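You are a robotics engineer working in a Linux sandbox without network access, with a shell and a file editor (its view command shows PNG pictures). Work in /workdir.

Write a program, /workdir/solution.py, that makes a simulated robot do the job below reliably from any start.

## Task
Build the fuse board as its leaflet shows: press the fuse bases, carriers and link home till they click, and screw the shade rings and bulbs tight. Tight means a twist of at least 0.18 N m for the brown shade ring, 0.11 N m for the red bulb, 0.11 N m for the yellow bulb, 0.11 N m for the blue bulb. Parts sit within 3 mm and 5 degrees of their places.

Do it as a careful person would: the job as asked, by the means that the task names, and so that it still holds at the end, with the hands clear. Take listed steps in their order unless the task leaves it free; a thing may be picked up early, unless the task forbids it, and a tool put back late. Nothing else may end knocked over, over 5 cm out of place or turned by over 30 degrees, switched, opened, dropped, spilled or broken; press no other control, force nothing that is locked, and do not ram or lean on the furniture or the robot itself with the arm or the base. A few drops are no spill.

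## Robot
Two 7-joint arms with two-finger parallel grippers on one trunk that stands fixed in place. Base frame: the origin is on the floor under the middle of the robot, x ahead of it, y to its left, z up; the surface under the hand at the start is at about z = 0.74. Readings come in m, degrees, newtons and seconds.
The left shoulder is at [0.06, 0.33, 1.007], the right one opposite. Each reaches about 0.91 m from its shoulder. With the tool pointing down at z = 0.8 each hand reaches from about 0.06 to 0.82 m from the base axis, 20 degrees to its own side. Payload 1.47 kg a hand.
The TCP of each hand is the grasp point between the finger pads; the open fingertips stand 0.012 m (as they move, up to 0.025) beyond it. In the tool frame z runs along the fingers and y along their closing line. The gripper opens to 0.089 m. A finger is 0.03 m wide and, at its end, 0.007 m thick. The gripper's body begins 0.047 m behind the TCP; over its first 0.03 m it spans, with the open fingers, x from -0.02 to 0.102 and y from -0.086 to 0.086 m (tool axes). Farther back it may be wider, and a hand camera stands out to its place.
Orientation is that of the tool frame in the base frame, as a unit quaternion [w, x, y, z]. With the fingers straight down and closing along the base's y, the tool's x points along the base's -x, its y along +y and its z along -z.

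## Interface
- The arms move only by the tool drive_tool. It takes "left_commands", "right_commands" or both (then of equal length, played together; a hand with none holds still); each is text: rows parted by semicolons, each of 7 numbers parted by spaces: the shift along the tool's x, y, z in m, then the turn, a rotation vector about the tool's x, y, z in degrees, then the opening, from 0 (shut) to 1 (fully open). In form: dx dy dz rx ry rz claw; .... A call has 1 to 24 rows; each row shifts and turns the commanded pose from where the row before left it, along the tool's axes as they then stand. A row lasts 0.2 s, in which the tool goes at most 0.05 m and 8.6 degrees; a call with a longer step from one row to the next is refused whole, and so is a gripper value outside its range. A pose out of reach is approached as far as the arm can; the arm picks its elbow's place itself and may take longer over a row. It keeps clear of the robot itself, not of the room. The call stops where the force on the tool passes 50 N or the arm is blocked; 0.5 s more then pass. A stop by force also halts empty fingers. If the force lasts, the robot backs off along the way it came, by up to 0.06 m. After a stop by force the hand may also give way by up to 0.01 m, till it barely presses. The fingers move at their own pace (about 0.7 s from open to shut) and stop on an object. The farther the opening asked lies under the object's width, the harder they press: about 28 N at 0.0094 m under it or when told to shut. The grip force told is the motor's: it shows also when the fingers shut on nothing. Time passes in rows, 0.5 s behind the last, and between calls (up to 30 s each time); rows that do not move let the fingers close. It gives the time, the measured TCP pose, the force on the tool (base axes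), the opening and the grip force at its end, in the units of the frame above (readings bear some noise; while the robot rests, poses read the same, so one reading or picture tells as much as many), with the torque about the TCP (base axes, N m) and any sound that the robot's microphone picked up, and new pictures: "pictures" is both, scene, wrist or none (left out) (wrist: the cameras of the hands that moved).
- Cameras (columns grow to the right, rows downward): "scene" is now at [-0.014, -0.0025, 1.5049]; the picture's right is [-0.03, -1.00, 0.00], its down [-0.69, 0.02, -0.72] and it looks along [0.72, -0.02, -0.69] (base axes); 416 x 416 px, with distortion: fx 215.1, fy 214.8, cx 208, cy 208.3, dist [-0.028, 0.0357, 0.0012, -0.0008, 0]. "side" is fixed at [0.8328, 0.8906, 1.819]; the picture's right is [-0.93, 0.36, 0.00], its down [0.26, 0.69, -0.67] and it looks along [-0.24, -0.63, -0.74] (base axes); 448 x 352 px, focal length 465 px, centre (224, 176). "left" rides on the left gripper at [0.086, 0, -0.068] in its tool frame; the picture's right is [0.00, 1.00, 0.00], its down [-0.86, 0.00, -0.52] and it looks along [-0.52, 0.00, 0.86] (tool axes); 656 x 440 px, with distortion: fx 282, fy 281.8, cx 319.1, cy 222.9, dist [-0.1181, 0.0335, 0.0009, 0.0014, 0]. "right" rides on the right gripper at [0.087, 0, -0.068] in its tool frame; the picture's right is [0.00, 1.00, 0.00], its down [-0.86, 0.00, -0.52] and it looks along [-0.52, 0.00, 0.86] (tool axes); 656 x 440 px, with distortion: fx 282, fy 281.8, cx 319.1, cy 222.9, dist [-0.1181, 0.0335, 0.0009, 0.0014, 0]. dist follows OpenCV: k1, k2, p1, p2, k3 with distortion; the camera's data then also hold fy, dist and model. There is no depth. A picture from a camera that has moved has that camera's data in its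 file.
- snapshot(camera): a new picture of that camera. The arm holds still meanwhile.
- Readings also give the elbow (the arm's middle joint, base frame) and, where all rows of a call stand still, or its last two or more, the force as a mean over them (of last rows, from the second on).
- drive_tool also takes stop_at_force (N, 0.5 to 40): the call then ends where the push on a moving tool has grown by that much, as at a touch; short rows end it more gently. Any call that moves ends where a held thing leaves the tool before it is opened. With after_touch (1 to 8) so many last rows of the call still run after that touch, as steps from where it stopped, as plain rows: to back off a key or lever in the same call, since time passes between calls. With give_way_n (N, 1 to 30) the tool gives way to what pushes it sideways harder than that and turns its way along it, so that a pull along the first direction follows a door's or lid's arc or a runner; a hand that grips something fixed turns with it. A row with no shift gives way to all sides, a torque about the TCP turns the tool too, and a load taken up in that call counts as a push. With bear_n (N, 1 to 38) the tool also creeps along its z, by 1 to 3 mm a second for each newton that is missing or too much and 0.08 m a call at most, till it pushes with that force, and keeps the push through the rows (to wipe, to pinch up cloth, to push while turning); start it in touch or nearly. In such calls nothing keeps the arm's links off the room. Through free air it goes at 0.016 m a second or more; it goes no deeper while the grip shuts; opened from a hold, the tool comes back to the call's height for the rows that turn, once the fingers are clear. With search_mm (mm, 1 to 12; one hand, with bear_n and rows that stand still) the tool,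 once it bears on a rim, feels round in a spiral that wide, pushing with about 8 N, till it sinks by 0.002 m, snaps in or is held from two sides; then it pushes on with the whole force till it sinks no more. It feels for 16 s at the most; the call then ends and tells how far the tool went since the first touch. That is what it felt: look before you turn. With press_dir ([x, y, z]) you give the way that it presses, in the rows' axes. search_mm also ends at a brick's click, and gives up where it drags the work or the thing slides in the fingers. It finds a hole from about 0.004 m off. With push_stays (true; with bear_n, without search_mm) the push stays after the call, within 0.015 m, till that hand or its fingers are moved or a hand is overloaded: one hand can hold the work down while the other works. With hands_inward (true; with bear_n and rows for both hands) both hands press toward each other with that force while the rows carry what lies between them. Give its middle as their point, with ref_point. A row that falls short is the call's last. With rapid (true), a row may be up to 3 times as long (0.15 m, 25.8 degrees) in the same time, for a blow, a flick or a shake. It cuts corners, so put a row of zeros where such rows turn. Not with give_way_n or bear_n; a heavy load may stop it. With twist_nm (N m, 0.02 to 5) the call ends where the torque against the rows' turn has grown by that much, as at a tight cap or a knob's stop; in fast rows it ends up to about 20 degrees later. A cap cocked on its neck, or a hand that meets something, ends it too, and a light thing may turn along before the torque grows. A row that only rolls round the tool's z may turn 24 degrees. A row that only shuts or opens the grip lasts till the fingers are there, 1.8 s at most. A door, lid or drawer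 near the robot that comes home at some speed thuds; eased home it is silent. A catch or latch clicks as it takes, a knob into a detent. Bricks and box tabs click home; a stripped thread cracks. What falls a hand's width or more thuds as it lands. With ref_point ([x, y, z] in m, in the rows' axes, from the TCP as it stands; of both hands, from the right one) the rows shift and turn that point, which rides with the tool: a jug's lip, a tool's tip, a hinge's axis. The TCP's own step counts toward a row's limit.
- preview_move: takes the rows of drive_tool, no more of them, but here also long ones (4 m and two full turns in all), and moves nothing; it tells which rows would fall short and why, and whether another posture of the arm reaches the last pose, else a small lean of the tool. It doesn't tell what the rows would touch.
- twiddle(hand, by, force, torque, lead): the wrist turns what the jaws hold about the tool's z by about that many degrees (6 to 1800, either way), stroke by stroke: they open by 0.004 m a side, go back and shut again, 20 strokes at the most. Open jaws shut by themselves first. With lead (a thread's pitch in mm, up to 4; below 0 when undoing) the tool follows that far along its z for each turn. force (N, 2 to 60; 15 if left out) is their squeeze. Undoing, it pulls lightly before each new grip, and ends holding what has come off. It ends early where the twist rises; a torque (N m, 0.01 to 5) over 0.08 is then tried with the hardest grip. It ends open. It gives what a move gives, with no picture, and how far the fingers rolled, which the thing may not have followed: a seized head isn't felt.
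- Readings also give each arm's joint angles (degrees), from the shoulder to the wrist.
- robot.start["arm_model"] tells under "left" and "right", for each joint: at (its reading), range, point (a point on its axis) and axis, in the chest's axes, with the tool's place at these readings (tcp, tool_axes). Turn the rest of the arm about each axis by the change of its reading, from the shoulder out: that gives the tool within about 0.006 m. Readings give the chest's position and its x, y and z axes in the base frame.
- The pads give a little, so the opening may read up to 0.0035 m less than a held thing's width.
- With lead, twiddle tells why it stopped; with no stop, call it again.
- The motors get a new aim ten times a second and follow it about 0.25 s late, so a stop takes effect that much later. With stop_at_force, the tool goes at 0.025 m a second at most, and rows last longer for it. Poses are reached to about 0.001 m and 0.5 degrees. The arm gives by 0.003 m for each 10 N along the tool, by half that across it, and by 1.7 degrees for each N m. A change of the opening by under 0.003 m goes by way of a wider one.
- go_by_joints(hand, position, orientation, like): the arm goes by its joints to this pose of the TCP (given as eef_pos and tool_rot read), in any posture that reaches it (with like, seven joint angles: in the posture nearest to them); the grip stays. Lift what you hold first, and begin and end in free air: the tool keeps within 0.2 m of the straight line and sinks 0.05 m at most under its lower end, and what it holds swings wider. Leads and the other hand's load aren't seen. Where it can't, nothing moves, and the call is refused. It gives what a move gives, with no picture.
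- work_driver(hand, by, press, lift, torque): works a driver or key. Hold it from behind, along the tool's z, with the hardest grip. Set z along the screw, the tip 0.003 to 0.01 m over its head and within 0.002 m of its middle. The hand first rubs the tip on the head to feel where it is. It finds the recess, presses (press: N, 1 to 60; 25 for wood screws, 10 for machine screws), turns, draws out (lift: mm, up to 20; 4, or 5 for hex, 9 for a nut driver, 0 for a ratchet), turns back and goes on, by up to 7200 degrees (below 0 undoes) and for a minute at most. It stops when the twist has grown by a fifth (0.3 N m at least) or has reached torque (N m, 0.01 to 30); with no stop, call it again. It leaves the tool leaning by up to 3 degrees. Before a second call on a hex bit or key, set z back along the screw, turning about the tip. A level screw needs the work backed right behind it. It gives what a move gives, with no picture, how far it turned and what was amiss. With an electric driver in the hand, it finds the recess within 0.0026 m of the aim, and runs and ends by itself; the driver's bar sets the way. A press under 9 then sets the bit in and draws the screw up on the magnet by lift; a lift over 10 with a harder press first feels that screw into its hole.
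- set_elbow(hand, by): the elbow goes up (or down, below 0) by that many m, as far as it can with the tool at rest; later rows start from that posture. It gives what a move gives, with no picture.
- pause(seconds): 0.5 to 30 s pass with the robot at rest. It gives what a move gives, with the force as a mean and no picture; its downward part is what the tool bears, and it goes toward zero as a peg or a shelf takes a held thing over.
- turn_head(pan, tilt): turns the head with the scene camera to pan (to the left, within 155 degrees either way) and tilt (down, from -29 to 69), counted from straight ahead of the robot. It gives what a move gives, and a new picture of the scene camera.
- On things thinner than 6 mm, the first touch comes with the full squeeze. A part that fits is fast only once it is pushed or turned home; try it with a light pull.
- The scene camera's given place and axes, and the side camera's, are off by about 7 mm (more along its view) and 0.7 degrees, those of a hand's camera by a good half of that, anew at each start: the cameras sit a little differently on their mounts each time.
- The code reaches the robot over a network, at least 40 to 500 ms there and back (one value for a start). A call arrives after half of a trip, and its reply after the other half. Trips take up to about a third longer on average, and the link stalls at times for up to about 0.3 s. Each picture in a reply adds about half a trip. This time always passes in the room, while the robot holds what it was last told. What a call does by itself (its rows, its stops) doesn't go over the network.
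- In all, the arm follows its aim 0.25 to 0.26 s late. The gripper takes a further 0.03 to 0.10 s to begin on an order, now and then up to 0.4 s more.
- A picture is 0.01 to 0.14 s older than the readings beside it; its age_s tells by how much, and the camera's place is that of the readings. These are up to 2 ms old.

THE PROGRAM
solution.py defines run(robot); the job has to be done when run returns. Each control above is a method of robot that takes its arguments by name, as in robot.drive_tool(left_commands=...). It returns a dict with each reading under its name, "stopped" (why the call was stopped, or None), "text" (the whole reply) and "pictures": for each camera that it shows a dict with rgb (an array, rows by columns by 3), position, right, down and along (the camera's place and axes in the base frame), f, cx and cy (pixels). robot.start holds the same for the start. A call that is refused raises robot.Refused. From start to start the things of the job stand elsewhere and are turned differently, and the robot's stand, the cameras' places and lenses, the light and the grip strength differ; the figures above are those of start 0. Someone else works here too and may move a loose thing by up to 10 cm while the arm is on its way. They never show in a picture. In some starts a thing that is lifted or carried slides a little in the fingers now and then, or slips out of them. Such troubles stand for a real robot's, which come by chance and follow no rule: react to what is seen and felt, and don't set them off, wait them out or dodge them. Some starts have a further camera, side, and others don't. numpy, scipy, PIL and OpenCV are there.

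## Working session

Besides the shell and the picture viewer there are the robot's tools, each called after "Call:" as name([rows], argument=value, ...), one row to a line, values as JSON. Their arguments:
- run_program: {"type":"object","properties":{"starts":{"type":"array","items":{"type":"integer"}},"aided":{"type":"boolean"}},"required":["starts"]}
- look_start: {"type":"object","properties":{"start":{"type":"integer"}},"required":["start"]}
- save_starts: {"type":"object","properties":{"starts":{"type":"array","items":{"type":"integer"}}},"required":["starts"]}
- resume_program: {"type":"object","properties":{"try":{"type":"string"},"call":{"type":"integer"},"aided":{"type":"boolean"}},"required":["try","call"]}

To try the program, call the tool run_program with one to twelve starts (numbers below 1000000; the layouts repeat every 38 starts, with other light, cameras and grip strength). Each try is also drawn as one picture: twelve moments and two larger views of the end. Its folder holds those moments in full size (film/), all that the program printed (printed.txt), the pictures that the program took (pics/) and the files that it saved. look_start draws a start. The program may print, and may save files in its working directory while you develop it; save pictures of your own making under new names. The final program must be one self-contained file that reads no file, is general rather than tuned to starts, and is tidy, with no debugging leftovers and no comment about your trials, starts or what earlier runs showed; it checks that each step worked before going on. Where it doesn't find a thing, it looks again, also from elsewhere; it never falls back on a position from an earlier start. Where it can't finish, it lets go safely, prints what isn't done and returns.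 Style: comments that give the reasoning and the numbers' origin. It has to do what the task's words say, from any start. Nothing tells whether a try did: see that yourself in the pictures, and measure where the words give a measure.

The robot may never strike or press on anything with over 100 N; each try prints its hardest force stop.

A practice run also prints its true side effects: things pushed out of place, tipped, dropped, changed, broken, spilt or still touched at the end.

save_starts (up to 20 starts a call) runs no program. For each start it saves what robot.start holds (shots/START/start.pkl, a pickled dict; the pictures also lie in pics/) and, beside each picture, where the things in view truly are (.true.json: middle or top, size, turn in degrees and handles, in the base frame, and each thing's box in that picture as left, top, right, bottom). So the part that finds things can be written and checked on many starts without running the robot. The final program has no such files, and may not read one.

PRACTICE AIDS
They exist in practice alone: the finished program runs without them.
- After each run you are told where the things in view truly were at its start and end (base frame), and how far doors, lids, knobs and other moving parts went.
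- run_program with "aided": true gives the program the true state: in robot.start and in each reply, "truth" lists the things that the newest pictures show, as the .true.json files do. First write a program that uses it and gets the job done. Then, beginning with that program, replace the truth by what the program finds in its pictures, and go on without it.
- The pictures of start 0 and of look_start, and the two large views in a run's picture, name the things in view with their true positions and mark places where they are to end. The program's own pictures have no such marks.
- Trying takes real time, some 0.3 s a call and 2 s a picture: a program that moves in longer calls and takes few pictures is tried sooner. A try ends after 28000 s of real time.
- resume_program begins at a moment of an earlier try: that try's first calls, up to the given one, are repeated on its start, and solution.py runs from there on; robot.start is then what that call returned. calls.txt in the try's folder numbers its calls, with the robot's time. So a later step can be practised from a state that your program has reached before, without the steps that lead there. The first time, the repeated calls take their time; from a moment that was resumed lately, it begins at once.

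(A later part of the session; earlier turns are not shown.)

Call:
run_program(starts=[21225,25648,279802,982280,287302,225518,226295,379209,409528], aided=false)

```text
start 21225: the program ran to its end; ended at 1576 s after 759 calls; force stops 0; side effects: none; picture: runs/048_start21225/film.png
truly, at the start (base frame, m): cream lamp dome middle [0.649, -0.387, 0.752], turned -134.0 degrees; cream lamp dome middle [0.488, -0.379, 0.752], turned -57.0 degrees; cream lamp dome middle [0.472, -0.034, 0.759], turned -13.0 degrees; large fuse base middle [0.448, 0.099, 0.761], turned -103.0 degrees; large fuse carrier middle [0.643, 0.285, 0.768], turned 49.0 degrees; brown shade ring middle [0.516, -0.257, 0.758], turned -8.0 degrees; red bulb middle [0.669, -0.29, 0.789], turned -136.0 degrees; medium fuse base middle [0.771, 0.109, 0.765], turned 17.0 degrees; medium fuse carrier middle [0.531, 0.315, 0.771], turned -77.0 degrees; brown shade ring middle [0.682, -0.193, 0.758], turned -128.0 degrees; yellow bulb middle [0.763, -0.306, 0.792], turned 90.0 degrees; small fuse base middle [0.767, 0.3, 0.763], turned -115.0 degrees; small fuse carrier middle [0.473, 0.239, 0.752], turned -180.0 degrees; brown shade ring middle [0.435, -0.177, 0.746], turned 77.0 degrees; blue bulb middle [0.777, 0.001, 0.789], turned -91.0 degrees; black neutral link middle [0.77, 0.393, 0.763], turned 89.0 degrees
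truly, at the end (base frame, m): cream lamp dome middle [0.689, 0.072, 0.794], turned -16.0 degrees; cream lamp dome middle [0.688, -0.014, 0.794], turned 130.0 degrees; cream lamp dome middle [0.69, 0.16, 0.794], turned -17.0 degrees; large fuse base middle [0.589, 0.16, 0.797], turned -90.0 degrees; large fuse carrier middle [0.59, 0.16, 0.819], turned 90.0 degrees; brown shade ring middle [0.689, -0.014, 0.812], turned 10.0 degrees; red bulb middle [0.689, 0.16, 0.839], turned 179.0 degrees; medium fuse base middle [0.589, 0.073, 0.795], turned -90.0 degrees; medium fuse carrier middle [0.59, 0.073, 0.815], turned -90.0 degrees; brown shade ring middle [0.689, 0.16, 0.812], turned -117.0 degrees; yellow bulb middle [0.689, 0.073, 0.839], turned -39.0 degrees; small fuse base middle [0.589, -0.014, 0.793], turned 90.0 degrees; small fuse carrier middle [0.589, -0.014, 0.811], turned -90.0 degrees; brown shade ring middle [0.689, 0.073, 0.812], turned 27.0 degrees; blue bulb middle [0.689, -0.014, 0.839], turned 130.0 degrees; black neutral link middle [0.589, -0.073, 0.806], turned -90.0 degrees
large fuse base: clicked
medium fuse base: clicked
small fuse base: clicked
neutral link: clicked
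large fuse carrier: clicked
medium fuse carrier: clicked
small fuse carrier: clicked
lamp dome: seated
lamp dome: seated
lamp dome: seated
shade ring: tight at 0.46 N m
shade ring: tight at 0.58 N m
shade ring: tight at 0.43 N m
red bulb: tight at 0.42 N m
yellow bulb: tight at 0.44 N m
blue bulb: tight at 0.49 N m
The fuse board is built; 7 catches hold.

start 25648: the program ran to its end; ended at 1741 s after 800 calls; force stops 0; side effects: none; picture: runs/048_start25648/film.png
truly, at the start (base frame, m): cream lamp dome middle [0.504, -0.425, 0.752], turned -97.0 degrees; cream lamp dome middle [0.406, -0.024, 0.752], turned -75.0 degrees; cream lamp dome middle [0.416, -0.13, 0.758], turned -149.0 degrees; large fuse base middle [0.513, 0.287, 0.767], turned -90.0 degrees; large fuse carrier middle [0.637, 0.22, 0.773], turned -89.0 degrees; brown shade ring middle [0.603, -0.447, 0.746], turned -1.0 degrees; red bulb middle [0.406, -0.227, 0.777], turned 99.0 degrees; medium fuse base middle [0.422, 0.098, 0.761], turned -84.0 degrees; medium fuse carrier middle [0.701, 0.236, 0.766], turned -167.0 degrees; brown shade ring middle [0.602, -0.269, 0.758], turned 55.0 degrees; yellow bulb middle [0.747, -0.11, 0.789], turned 21.0 degrees; small fuse base middle [0.416, 0.343, 0.757], turned 52.0 degrees; small fuse carrier middle [0.435, 0.182, 0.759], turned 172.0 degrees; brown shade ring middle [0.71, -0.451, 0.746], turned -53.0 degrees; blue bulb middle [0.447, -0.345, 0.789], turned -170.0 degrees; black neutral link middle [0.729, 0.335, 0.763], turned 141.0 degrees
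truly, at the end (base frame, m): cream lamp dome middle [0.636, -0.064, 0.794], turned -111.0 degrees; cream lamp dome middle [0.637, 0.109, 0.794], turned -63.0 degrees; cream lamp dome middle [0.638, 0.023, 0.794], turned -29.0 degrees; large fuse base middle [0.537, 0.11, 0.797], turned -90.0 degrees; large fuse carrier middle [0.537, 0.11, 0.819], turned -90.0 degrees; brown shade ring middle [0.637, 0.023, 0.812], turned 81.0 degrees; red bulb middle [0.637, 0.11, 0.839], turned 157.0 degrees; medium fuse base middle [0.537, 0.023, 0.795], turned 90.0 degrees; medium fuse carrier middle [0.538, 0.023, 0.815], turned 90.0 degrees; brown shade ring middle [0.637, 0.11, 0.812], turned 35.0 degrees; yellow bulb middle [0.637, 0.023, 0.839], turned -103.0 degrees; small fuse base middle [0.537, -0.064, 0.793], turned -90.0 degrees; small fuse carrier middle [0.538, -0.064, 0.812], turned 90.0 degrees; brown shade ring middle [0.637, -0.064, 0.812], turned 74.0 degrees; blue bulb middle [0.637, -0.064, 0.839], turned -110.0 degrees; black neutral link middle [0.537, -0.123, 0.806], turned 90.0 degrees
large fuse base: clicked
medium fuse base: clicked
small fuse base: clicked
neutral link: clicked
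large fuse carrier: clicked
medium fuse carrier: clicked
Trying again: the fingers did not get hold of the small fuse carrier
small fuse carrier: clicked
lamp dome: seated
lamp dome: seated
lamp dome: seated
shade ring: tight at 0.44 N m
shade ring: tight at 0.65 N m
shade ring: tight at 0.53 N m
red bulb: tight at 0.37 N m
yellow bulb: tight at 0.80 N m
blue bulb: tight at 0.61 N m
The fuse board is built; 7 catches hold.

start 279802: the program ran to its end; ended at 1525 s after 784 calls; force stops 0; side effects: none; picture: runs/048_start279802/film.png
truly, at the start (base frame, m): cream lamp dome middle [0.41, -0.348, 0.752], turned 88.0 degrees; cream lamp dome middle [0.42, -0.083, 0.759], turned -41.0 degrees; cream lamp dome middle [0.529, -0.366, 0.764], turned 3.0 degrees; large fuse base middle [0.401, 0.183, 0.755], turned -163.0 degrees; large fuse carrier middle [0.729, 0.122, 0.771], turned -179.0 degrees; brown shade ring middle [0.61, -0.237, 0.758], turned 17.0 degrees; red bulb middle [0.73, -0.416, 0.777], turned -146.0 degrees; medium fuse base middle [0.525, 0.218, 0.765], turned -26.0 degrees; medium fuse carrier middle [0.669, 0.389, 0.769], turned -110.0 degrees; brown shade ring middle [0.469, -0.217, 0.758], turned 83.0 degrees; yellow bulb middle [0.507, -0.444, 0.777], turned 109.0 degrees; small fuse base middle [0.513, 0.294, 0.763], turned -74.0 degrees; small fuse carrier middle [0.638, 0.287, 0.773], turned -90.0 degrees; brown shade ring middle [0.615, -0.387, 0.758], turned -67.0 degrees; blue bulb middle [0.744, -0.117, 0.789], turned 6.0 degrees; black neutral link middle [0.742, 0.356, 0.77], turned 24.0 degrees
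truly, at the end (base frame, m): cream lamp dome middle [0.637, -0.064, 0.794], turned -137.0 degrees; cream lamp dome middle [0.636, 0.111, 0.794], turned 109.0 degrees; cream lamp dome middle [0.638, 0.023, 0.794], turned -50.0 degrees; large fuse base middle [0.537, 0.11, 0.797], turned 90.0 degrees; large fuse carrier middle [0.537, 0.11, 0.819], turned -90.0 degrees; brown shade ring middle [0.637, 0.111, 0.812], turned -49.0 degrees; red bulb middle [0.637, 0.111, 0.839], turned 173.0 degrees; medium fuse base middle [0.537, 0.023, 0.795], turned -90.0 degrees; medium fuse carrier middle [0.537, 0.023, 0.815], turned 90.0 degrees; brown shade ring middle [0.637, 0.024, 0.812], turned -70.0 degrees; yellow bulb middle [0.637, 0.024, 0.839], turned 168.0 degrees; small fuse base middle [0.537, -0.064, 0.793], turned -90.0 degrees; small fuse carrier middle [0.538, -0.064, 0.811], turned -90.0 degrees; brown shade ring middle [0.637, -0.063, 0.812], turned 169.0 degrees; blue bulb middle [0.637, -0.063, 0.839], turned -130.0 degrees; black neutral link middle [0.537, -0.123, 0.806], turned 90.0 degrees
large fuse base: clicked
medium fuse base: clicked
small fuse base: clicked
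neutral link: clicked
large fuse carrier: clicked
medium fuse carrier: clicked
small fuse carrier: clicked
Trying again: the lamp dome has slid too far in the fingers
lamp dome: seated
lamp dome: seated
lamp dome: seated
shade ring: tight at 0.46 N m
shade ring: tight at 0.46 N m
shade ring: tight at 0.45 N m
red bulb: tight at 0.44 N m
yellow bulb: tight at 0.69 N m
blue bulb: tight at 0.55 N m
The fuse board is built; 7 catches hold.

start 982280: the program ran to its end; ended at 1495 s after 817 calls; force stops 0; side effects: none; picture: runs/048_start982280/film.png
truly, at the start (base frame, m): cream lamp dome middle [0.401, -0.124, 0.752], turned -122.0 degrees; cream lamp dome middle [0.403, -0.227, 0.752], turned -95.0 degrees; cream lamp dome middle [0.585, -0.158, 0.764], turned -166.0 degrees; large fuse base middle [0.425, 0.396, 0.764], turned -67.0 degrees; large fuse carrier middle [0.638, 0.27, 0.773], turned -90.0 degrees; brown shade ring middle [0.433, -0.41, 0.746], turned -123.0 degrees; red bulb middle [0.727, -0.025, 0.789], turned -134.0 degrees; medium fuse base middle [0.428, 0.094, 0.762], turned -134.0 degrees; medium fuse carrier middle [0.413, 0.258, 0.754], turned -156.0 degrees; brown shade ring middle [0.627, -0.295, 0.758], turned -31.0 degrees; yellow bulb middle [0.69, -0.378, 0.777], turned 124.0 degrees; small fuse base middle [0.739, 0.237, 0.763], turned -163.0 degrees; small fuse carrier middle [0.549, 0.423, 0.764], turned 2.0 degrees; brown shade ring middle [0.566, -0.411, 0.746], turned -34.0 degrees; blue bulb middle [0.713, -0.154, 0.792], turned 90.0 degrees; black neutral link middle [0.718, 0.399, 0.763], turned -82.0 degrees
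truly, at the end (base frame, m): cream lamp dome middle [0.639, 0.073, 0.794], turned 155.0 degrees; cream lamp dome middle [0.638, -0.014, 0.794], turned 30.0 degrees; cream lamp dome middle [0.638, 0.159, 0.794], turned -156.0 degrees; large fuse base middle [0.538, 0.16, 0.797], turned -90.0 degrees; large fuse carrier middle [0.539, 0.16, 0.819], turned -90.0 degrees; brown shade ring middle [0.638, -0.014, 0.812], turned 52.0 degrees; red bulb middle [0.638, 0.16, 0.839], turned 172.0 degrees; medium fuse base middle [0.538, 0.073, 0.795], turned 90.0 degrees; medium fuse carrier middle [0.538, 0.073, 0.815], turned 90.0 degrees; brown shade ring middle [0.638, 0.16, 0.812], turned 161.0 degrees; yellow bulb middle [0.638, 0.073, 0.839], turned 160.0 degrees; small fuse base middle [0.538, -0.014, 0.793], turned 90.0 degrees; small fuse carrier middle [0.538, -0.014, 0.811], turned 90.0 degrees; brown shade ring middle [0.638, 0.073, 0.812], turned 129.0 degrees; blue bulb middle [0.638, -0.014, 0.839], turned 171.0 degrees; black neutral link middle [0.537, -0.073, 0.806], turned 89.0 degrees
large fuse base: clicked
medium fuse base: clicked
small fuse base: clicked
neutral link: clicked
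large fuse carrier: clicked
medium fuse carrier: clicked
small fuse carrier: clicked
lamp dome: seated
lamp dome: seated
lamp dome: seated
shade ring: tight at 0.53 N m
shade ring: tight at 0.51 N m
shade ring: tight at 0.46 N m
red bulb: tight at 0.49 N m
yellow bulb: tight at 0.50 N m
blue bulb: tight at 0.58 N m
The fuse board is built; 7 catches hold.

start 287302: the program ran to its end; ended at 1502 s after 813 calls; force stops 0; side effects: none; picture: runs/048_start287302/film.png
truly, at the start (base frame, m): cream lamp dome middle [0.402, -0.199, 0.752], turned 103.0 degrees; cream lamp dome middle [0.553, -0.332, 0.764], turned 90.0 degrees; cream lamp dome middle [0.737, -0.49, 0.752], turned -15.0 degrees; large fuse base middle [0.737, -0.032, 0.767], turned 179.0 degrees; large fuse carrier middle [0.409, 0.161, 0.759], turned 88.0 degrees; brown shade ring middle [0.544, -0.258, 0.758], turned -9.0 degrees; red bulb middle [0.651, -0.382, 0.789], turned 165.0 degrees; medium fuse base middle [0.427, -0.082, 0.762], turned -99.0 degrees; medium fuse carrier middle [0.689, 0.304, 0.771], turned 94.0 degrees; brown shade ring middle [0.431, -0.342, 0.755], turned -143.0 degrees; yellow bulb middle [0.736, -0.188, 0.789], turned -178.0 degrees; small fuse base middle [0.489, 0.3, 0.763], turned 95.0 degrees; small fuse carrier middle [0.608, 0.269, 0.764], turned -56.0 degrees; brown shade ring middle [0.414, -0.504, 0.746], turned 138.0 degrees; blue bulb middle [0.612, -0.466, 0.777], turned 114.0 degrees; black neutral link middle [0.695, 0.184, 0.763], turned 33.0 degrees
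truly, at the end (base frame, m): cream lamp dome middle [0.639, 0.059, 0.794], turned 30.0 degrees; cream lamp dome middle [0.639, -0.027, 0.794], turned 20.0 degrees; cream lamp dome middle [0.639, -0.115, 0.794], turned -44.0 degrees; large fuse base middle [0.539, 0.059, 0.797], turned -90.0 degrees; large fuse carrier middle [0.54, 0.059, 0.819], turned 90.0 degrees; brown shade ring middle [0.639, 0.059, 0.812], turned 19.0 degrees; red bulb middle [0.639, 0.059, 0.839], turned -100.0 degrees; medium fuse base middle [0.539, -0.028, 0.795], turned 89.0 degrees; medium fuse carrier middle [0.539, -0.028, 0.816], turned 89.0 degrees; brown shade ring middle [0.639, -0.028, 0.812], turned 143.0 degrees; yellow bulb middle [0.639, -0.028, 0.839], turned 149.0 degrees; small fuse base middle [0.538, -0.115, 0.793], turned -90.0 degrees; small fuse carrier middle [0.538, -0.115, 0.811], turned 90.0 degrees; brown shade ring middle [0.638, -0.115, 0.812], turned -26.0 degrees; blue bulb middle [0.638, -0.115, 0.839], turned 179.0 degrees; black neutral link middle [0.538, -0.174, 0.806], turned 90.0 degrees
large fuse base: clicked
Trying again: the medium fuse base is not where it was
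medium fuse base: clicked
small fuse base: clicked
neutral link: clicked
large fuse carrier: clicked when pressed again
medium fuse carrier: clicked
small fuse carrier: clicked
lamp dome: seated
lamp dome: seated
lamp dome: seated
shade ring: tight at 0.48 N m
shade ring: tight at 0.58 N m
shade ring: tight at 0.54 N m
red bulb: tight at 0.58 N m
yellow bulb: tight at 0.55 N m
blue bulb: tight at 0.73 N m
The fuse board is built; 7 catches hold.

start 225518: the program ran to its end; ended at 1532 s after 781 calls; force stops 0; side effects: none; picture: runs/048_start225518/film.png
truly, at the start (base frame, m): cream lamp dome middle [0.399, 0.076, 0.752], turned -102.0 degrees; cream lamp dome middle [0.407, -0.167, 0.752], turned 103.0 degrees; cream lamp dome middle [0.449, -0.415, 0.758], turned 133.0 degrees; large fuse base middle [0.513, 0.287, 0.767], turned -90.0 degrees; large fuse carrier middle [0.635, 0.303, 0.773], turned -138.0 degrees; brown shade ring middle [0.596, -0.455, 0.746], turned -83.0 degrees; red bulb middle [0.571, -0.21, 0.789], turned -58.0 degrees; medium fuse base middle [0.436, 0.16, 0.763], turned 20.0 degrees; medium fuse carrier middle [0.528, 0.209, 0.771], turned 1.0 degrees; brown shade ring middle [0.447, -0.256, 0.758], turned -176.0 degrees; yellow bulb middle [0.643, -0.2, 0.789], turned 13.0 degrees; small fuse base middle [0.499, 0.348, 0.763], turned 118.0 degrees; small fuse carrier middle [0.742, 0.271, 0.768], turned 163.0 degrees; brown shade ring middle [0.545, -0.333, 0.758], turned -79.0 degrees; blue bulb middle [0.732, -0.058, 0.789], turned 47.0 degrees; black neutral link middle [0.41, 0.297, 0.751], turned -122.0 degrees
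truly, at the end (base frame, m): cream lamp dome middle [0.638, 0.109, 0.794], turned -142.0 degrees; cream lamp dome middle [0.637, 0.023, 0.794], turned 78.0 degrees; cream lamp dome middle [0.638, -0.064, 0.794], turned -158.0 degrees; large fuse base middle [0.538, 0.11, 0.797], turned -90.0 degrees; large fuse carrier middle [0.538, 0.11, 0.819], turned -90.0 degrees; brown shade ring middle [0.637, -0.064, 0.812], turned -86.0 degrees; red bulb middle [0.638, 0.11, 0.839], turned -108.0 degrees; medium fuse base middle [0.537, 0.023, 0.795], turned -90.0 degrees; medium fuse carrier middle [0.538, 0.023, 0.815], turned 90.0 degrees; brown shade ring middle [0.638, 0.11, 0.812], turned 81.0 degrees; yellow bulb middle [0.637, 0.023, 0.839], turned -104.0 degrees; small fuse base middle [0.537, -0.064, 0.793], turned 90.0 degrees; small fuse carrier middle [0.537, -0.064, 0.812], turned 90.0 degrees; brown shade ring middle [0.637, 0.023, 0.812], turned -83.0 degrees; blue bulb middle [0.637, -0.064, 0.839], turned -90.0 degrees; black neutral link middle [0.537, -0.123, 0.806], turned -90.0 degrees
large fuse base: clicked
medium fuse base: clicked
Trying again: the small fuse base is not where it was
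small fuse base: clicked
neutral link: clicked
large fuse carrier: clicked
medium fuse carrier: clicked
small fuse carrier: clicked
lamp dome: seated
lamp dome: seated
lamp dome: seated
shade ring: tight at 0.67 N m
shade ring: tight at 0.44 N m
shade ring: tight at 0.46 N m
red bulb: tight at 0.52 N m
yellow bulb: tight at 0.58 N m
blue bulb: tight at 0.50 N m
The fuse board is built; 7 catches hold.

start 226295: the program ran to its end; ended at 1619 s after 814 calls; force stops 0; side effects: none; picture: runs/048_start226295/film.png
truly, at the start (base frame, m): cream lamp dome middle [0.521, -0.205, 0.764], turned 82.0 degrees; cream lamp dome middle [0.461, -0.118, 0.752], turned 17.0 degrees; cream lamp dome middle [0.587, -0.38, 0.764], turned 170.0 degrees; large fuse base middle [0.562, 0.301, 0.767], turned 95.0 degrees; large fuse carrier middle [0.461, 0.031, 0.759], turned 11.0 degrees; brown shade ring middle [0.785, 0.062, 0.758], turned -7.0 degrees; red bulb middle [0.477, -0.357, 0.777], turned 157.0 degrees; medium fuse base middle [0.563, 0.22, 0.765], turned -90.0 degrees; medium fuse carrier middle [0.461, 0.269, 0.759], turned -136.0 degrees; brown shade ring middle [0.612, -0.221, 0.758], turned 116.0 degrees; yellow bulb middle [0.76, -0.424, 0.777], turned 177.0 degrees; small fuse base middle [0.563, 0.355, 0.763], turned -90.0 degrees; small fuse carrier middle [0.462, 0.183, 0.752], turned 173.0 degrees; brown shade ring middle [0.711, -0.2, 0.758], turned 90.0 degrees; blue bulb middle [0.448, -0.274, 0.777], turned -162.0 degrees; black neutral link middle [0.787, 0.336, 0.763], turned -39.0 degrees
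truly, at the end (base frame, m): cream lamp dome middle [0.687, 0.024, 0.794], turned -34.0 degrees; cream lamp dome middle [0.688, 0.11, 0.794], turned 150.0 degrees; cream lamp dome middle [0.688, -0.064, 0.794], turned 146.0 degrees; large fuse base middle [0.587, 0.11, 0.797], turned 90.0 degrees; large fuse carrier middle [0.588, 0.11, 0.819], turned 90.0 degrees; brown shade ring middle [0.688, -0.064, 0.812], turned -33.0 degrees; red bulb middle [0.687, 0.11, 0.839], turned -12.0 degrees; medium fuse base middle [0.588, 0.023, 0.795], turned 90.0 degrees; medium fuse carrier middle [0.588, 0.023, 0.815], turned 90.0 degrees; brown shade ring middle [0.688, 0.023, 0.812], turned 171.0 degrees; yellow bulb middle [0.688, 0.023, 0.839], turned 166.0 degrees; small fuse base middle [0.588, -0.064, 0.793], turned 90.0 degrees; small fuse carrier middle [0.588, -0.064, 0.811], turned 90.0 degrees; brown shade ring middle [0.687, 0.11, 0.812], turned 147.0 degrees; blue bulb middle [0.688, -0.064, 0.839], turned -44.0 degrees; black neutral link middle [0.588, -0.123, 0.806], turned -90.0 degrees
large fuse base: clicked
medium fuse base: clicked
small fuse base: clicked
neutral link: clicked
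large fuse carrier: clicked
medium fuse carrier: clicked
small fuse carrier: clicked
lamp dome: seated
Trying again: the lamp dome is not where it was
lamp dome: seated
lamp dome: seated
shade ring: tight at 0.56 N m
shade ring: tight at 0.47 N m
shade ring: tight at 0.51 N m
red bulb: tight at 0.52 N m
yellow bulb: tight at 0.71 N m
blue bulb: tight at 0.49 N m
The fuse board is built; 7 catches hold.

start 379209: the program ran to its end; ended at 1413 s after 809 calls; force stops 0; side effects: none; picture: runs/048_start379209/film.png
truly, at the start (base frame, m): cream lamp dome middle [0.422, -0.305, 0.759], turned 94.0 degrees; cream lamp dome middle [0.413, 0.021, 0.758], turned -90.0 degrees; cream lamp dome middle [0.476, -0.394, 0.764], turned 100.0 degrees; large fuse base middle [0.513, 0.287, 0.767], turned -90.0 degrees; large fuse carrier middle [0.599, 0.22, 0.768], turned -169.0 degrees; brown shade ring middle [0.432, -0.212, 0.755], turned -96.0 degrees; red bulb middle [0.616, -0.3, 0.789], turned 109.0 degrees; medium fuse base middle [0.531, 0.211, 0.765], turned -157.0 degrees; medium fuse carrier middle [0.41, 0.241, 0.759], turned -133.0 degrees; brown shade ring middle [0.561, -0.393, 0.758], turned -61.0 degrees; yellow bulb middle [0.713, -0.356, 0.792], turned 90.0 degrees; small fuse base middle [0.415, 0.159, 0.757], turned 54.0 degrees; small fuse carrier middle [0.717, 0.369, 0.764], turned 89.0 degrees; brown shade ring middle [0.68, -0.446, 0.746], turned 130.0 degrees; blue bulb middle [0.519, -0.207, 0.789], turned 136.0 degrees; black neutral link middle [0.726, 0.287, 0.772], turned -90.0 degrees
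truly, at the end (base frame, m): cream lamp dome middle [0.638, 0.022, 0.794], turned 80.0 degrees; cream lamp dome middle [0.639, 0.108, 0.794], turned -148.0 degrees; cream lamp dome middle [0.638, -0.065, 0.794], turned 39.0 degrees; large fuse base middle [0.539, 0.11, 0.797], turned -90.0 degrees; large fuse carrier middle [0.539, 0.11, 0.819], turned 90.0 degrees; brown shade ring middle [0.639, 0.109, 0.812], turned -38.0 degrees; red bulb middle [0.639, 0.109, 0.839], turned -108.0 degrees; medium fuse base middle [0.539, 0.023, 0.795], turned -90.0 degrees; medium fuse carrier middle [0.539, 0.023, 0.816], turned 90.0 degrees; brown shade ring middle [0.639, 0.022, 0.812], turned -74.0 degrees; yellow bulb middle [0.639, 0.022, 0.839], turned 128.0 degrees; small fuse base middle [0.538, -0.064, 0.793], turned -90.0 degrees; small fuse carrier middle [0.539, -0.064, 0.812], turned 90.0 degrees; brown shade ring middle [0.638, -0.065, 0.812], turned 119.0 degrees; blue bulb middle [0.638, -0.065, 0.839], turned -149.0 degrees; black neutral link middle [0.538, -0.123, 0.806], turned -90.0 degrees
large fuse base: clicked
medium fuse base: clicked
Trying again: the small fuse base is not where it was
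small fuse base: clicked
neutral link: clicked
large fuse carrier: clicked
medium fuse carrier: clicked
small fuse carrier: clicked
lamp dome: seated
lamp dome: seated
lamp dome: seated
shade ring: tight at 0.48 N m
shade ring: tight at 0.49 N m
shade ring: tight at 0.44 N m
red bulb: tight at 0.53 N m
yellow bulb: tight at 0.57 N m
blue bulb: tight at 0.53 N m
The fuse board is built; 7 catches hold.

start 409528: the program ran to its end; ended at 1470 s after 769 calls; force stops 0; side effects: none; picture: runs/048_start409528/film.png
truly, at the start (base frame, m): cream lamp dome middle [0.518, -0.208, 0.764], turned 4.0 degrees; cream lamp dome middle [0.414, -0.135, 0.758], turned -65.0 degrees; cream lamp dome middle [0.733, -0.438, 0.752], turned -100.0 degrees; large fuse base middle [0.423, 0.189, 0.763], turned 28.0 degrees; large fuse carrier middle [0.688, 0.209, 0.768], turned 126.0 degrees; brown shade ring middle [0.345, -0.31, 0.746], turned 57.0 degrees; red bulb middle [0.602, -0.2, 0.789], turned 31.0 degrees; medium fuse base middle [0.535, 0.22, 0.765], turned -94.0 degrees; medium fuse carrier middle [0.696, 0.366, 0.771], turned -10.0 degrees; brown shade ring middle [0.643, -0.338, 0.758], turned -24.0 degrees; yellow bulb middle [0.424, -0.228, 0.777], turned 29.0 degrees; small fuse base middle [0.477, 0.332, 0.763], turned -101.0 degrees; small fuse carrier middle [0.43, 0.051, 0.759], turned 177.0 degrees; brown shade ring middle [0.515, -0.463, 0.746], turned 114.0 degrees; blue bulb middle [0.73, -0.056, 0.789], turned 20.0 degrees; black neutral link middle [0.585, 0.293, 0.763], turned -11.0 degrees
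truly, at the end (base frame, m): cream lamp dome middle [0.639, 0.023, 0.794], turned -91.0 degrees; cream lamp dome middle [0.64, 0.11, 0.794], turned -119.0 degrees; cream lamp dome middle [0.639, -0.064, 0.794], turned -42.0 degrees; large fuse base middle [0.539, 0.11, 0.797], turned -90.0 degrees; large fuse carrier middle [0.539, 0.11, 0.819], turned 90.0 degrees; brown shade ring middle [0.639, 0.023, 0.812], turned 2.0 degrees; red bulb middle [0.639, 0.11, 0.839], turned -10.0 degrees; medium fuse base middle [0.539, 0.023, 0.795], turned -90.0 degrees; medium fuse carrier middle [0.539, 0.023, 0.815], turned 90.0 degrees; brown shade ring middle [0.639, 0.11, 0.812], turned 179.0 degrees; yellow bulb middle [0.639, 0.023, 0.839], turned 58.0 degrees; small fuse base middle [0.539, -0.064, 0.793], turned -90.0 degrees; small fuse carrier middle [0.539, -0.064, 0.811], turned -90.0 degrees; brown shade ring middle [0.639, -0.064, 0.812], turned -83.0 degrees; blue bulb middle [0.639, -0.064, 0.839], turned -122.0 degrees; black neutral link middle [0.538, -0.123, 0.806], turned -90.0 degrees
large fuse base: clicked
medium fuse base: clicked
small fuse base: clicked
neutral link: clicked
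large fuse carrier: clicked
medium fuse carrier: clicked
small fuse carrier: clicked
lamp dome: seated
lamp dome: seated
lamp dome: seated
shade ring: tight at 0.52 N m
shade ring: tight at 0.46 N m
shade ring: tight at 0.46 N m
red bulb: tight at 0.45 N m
yellow bulb: tight at 0.37 N m
blue bulb: tight at 0.92 N m
The fuse board is built; 7 catches hold.
```

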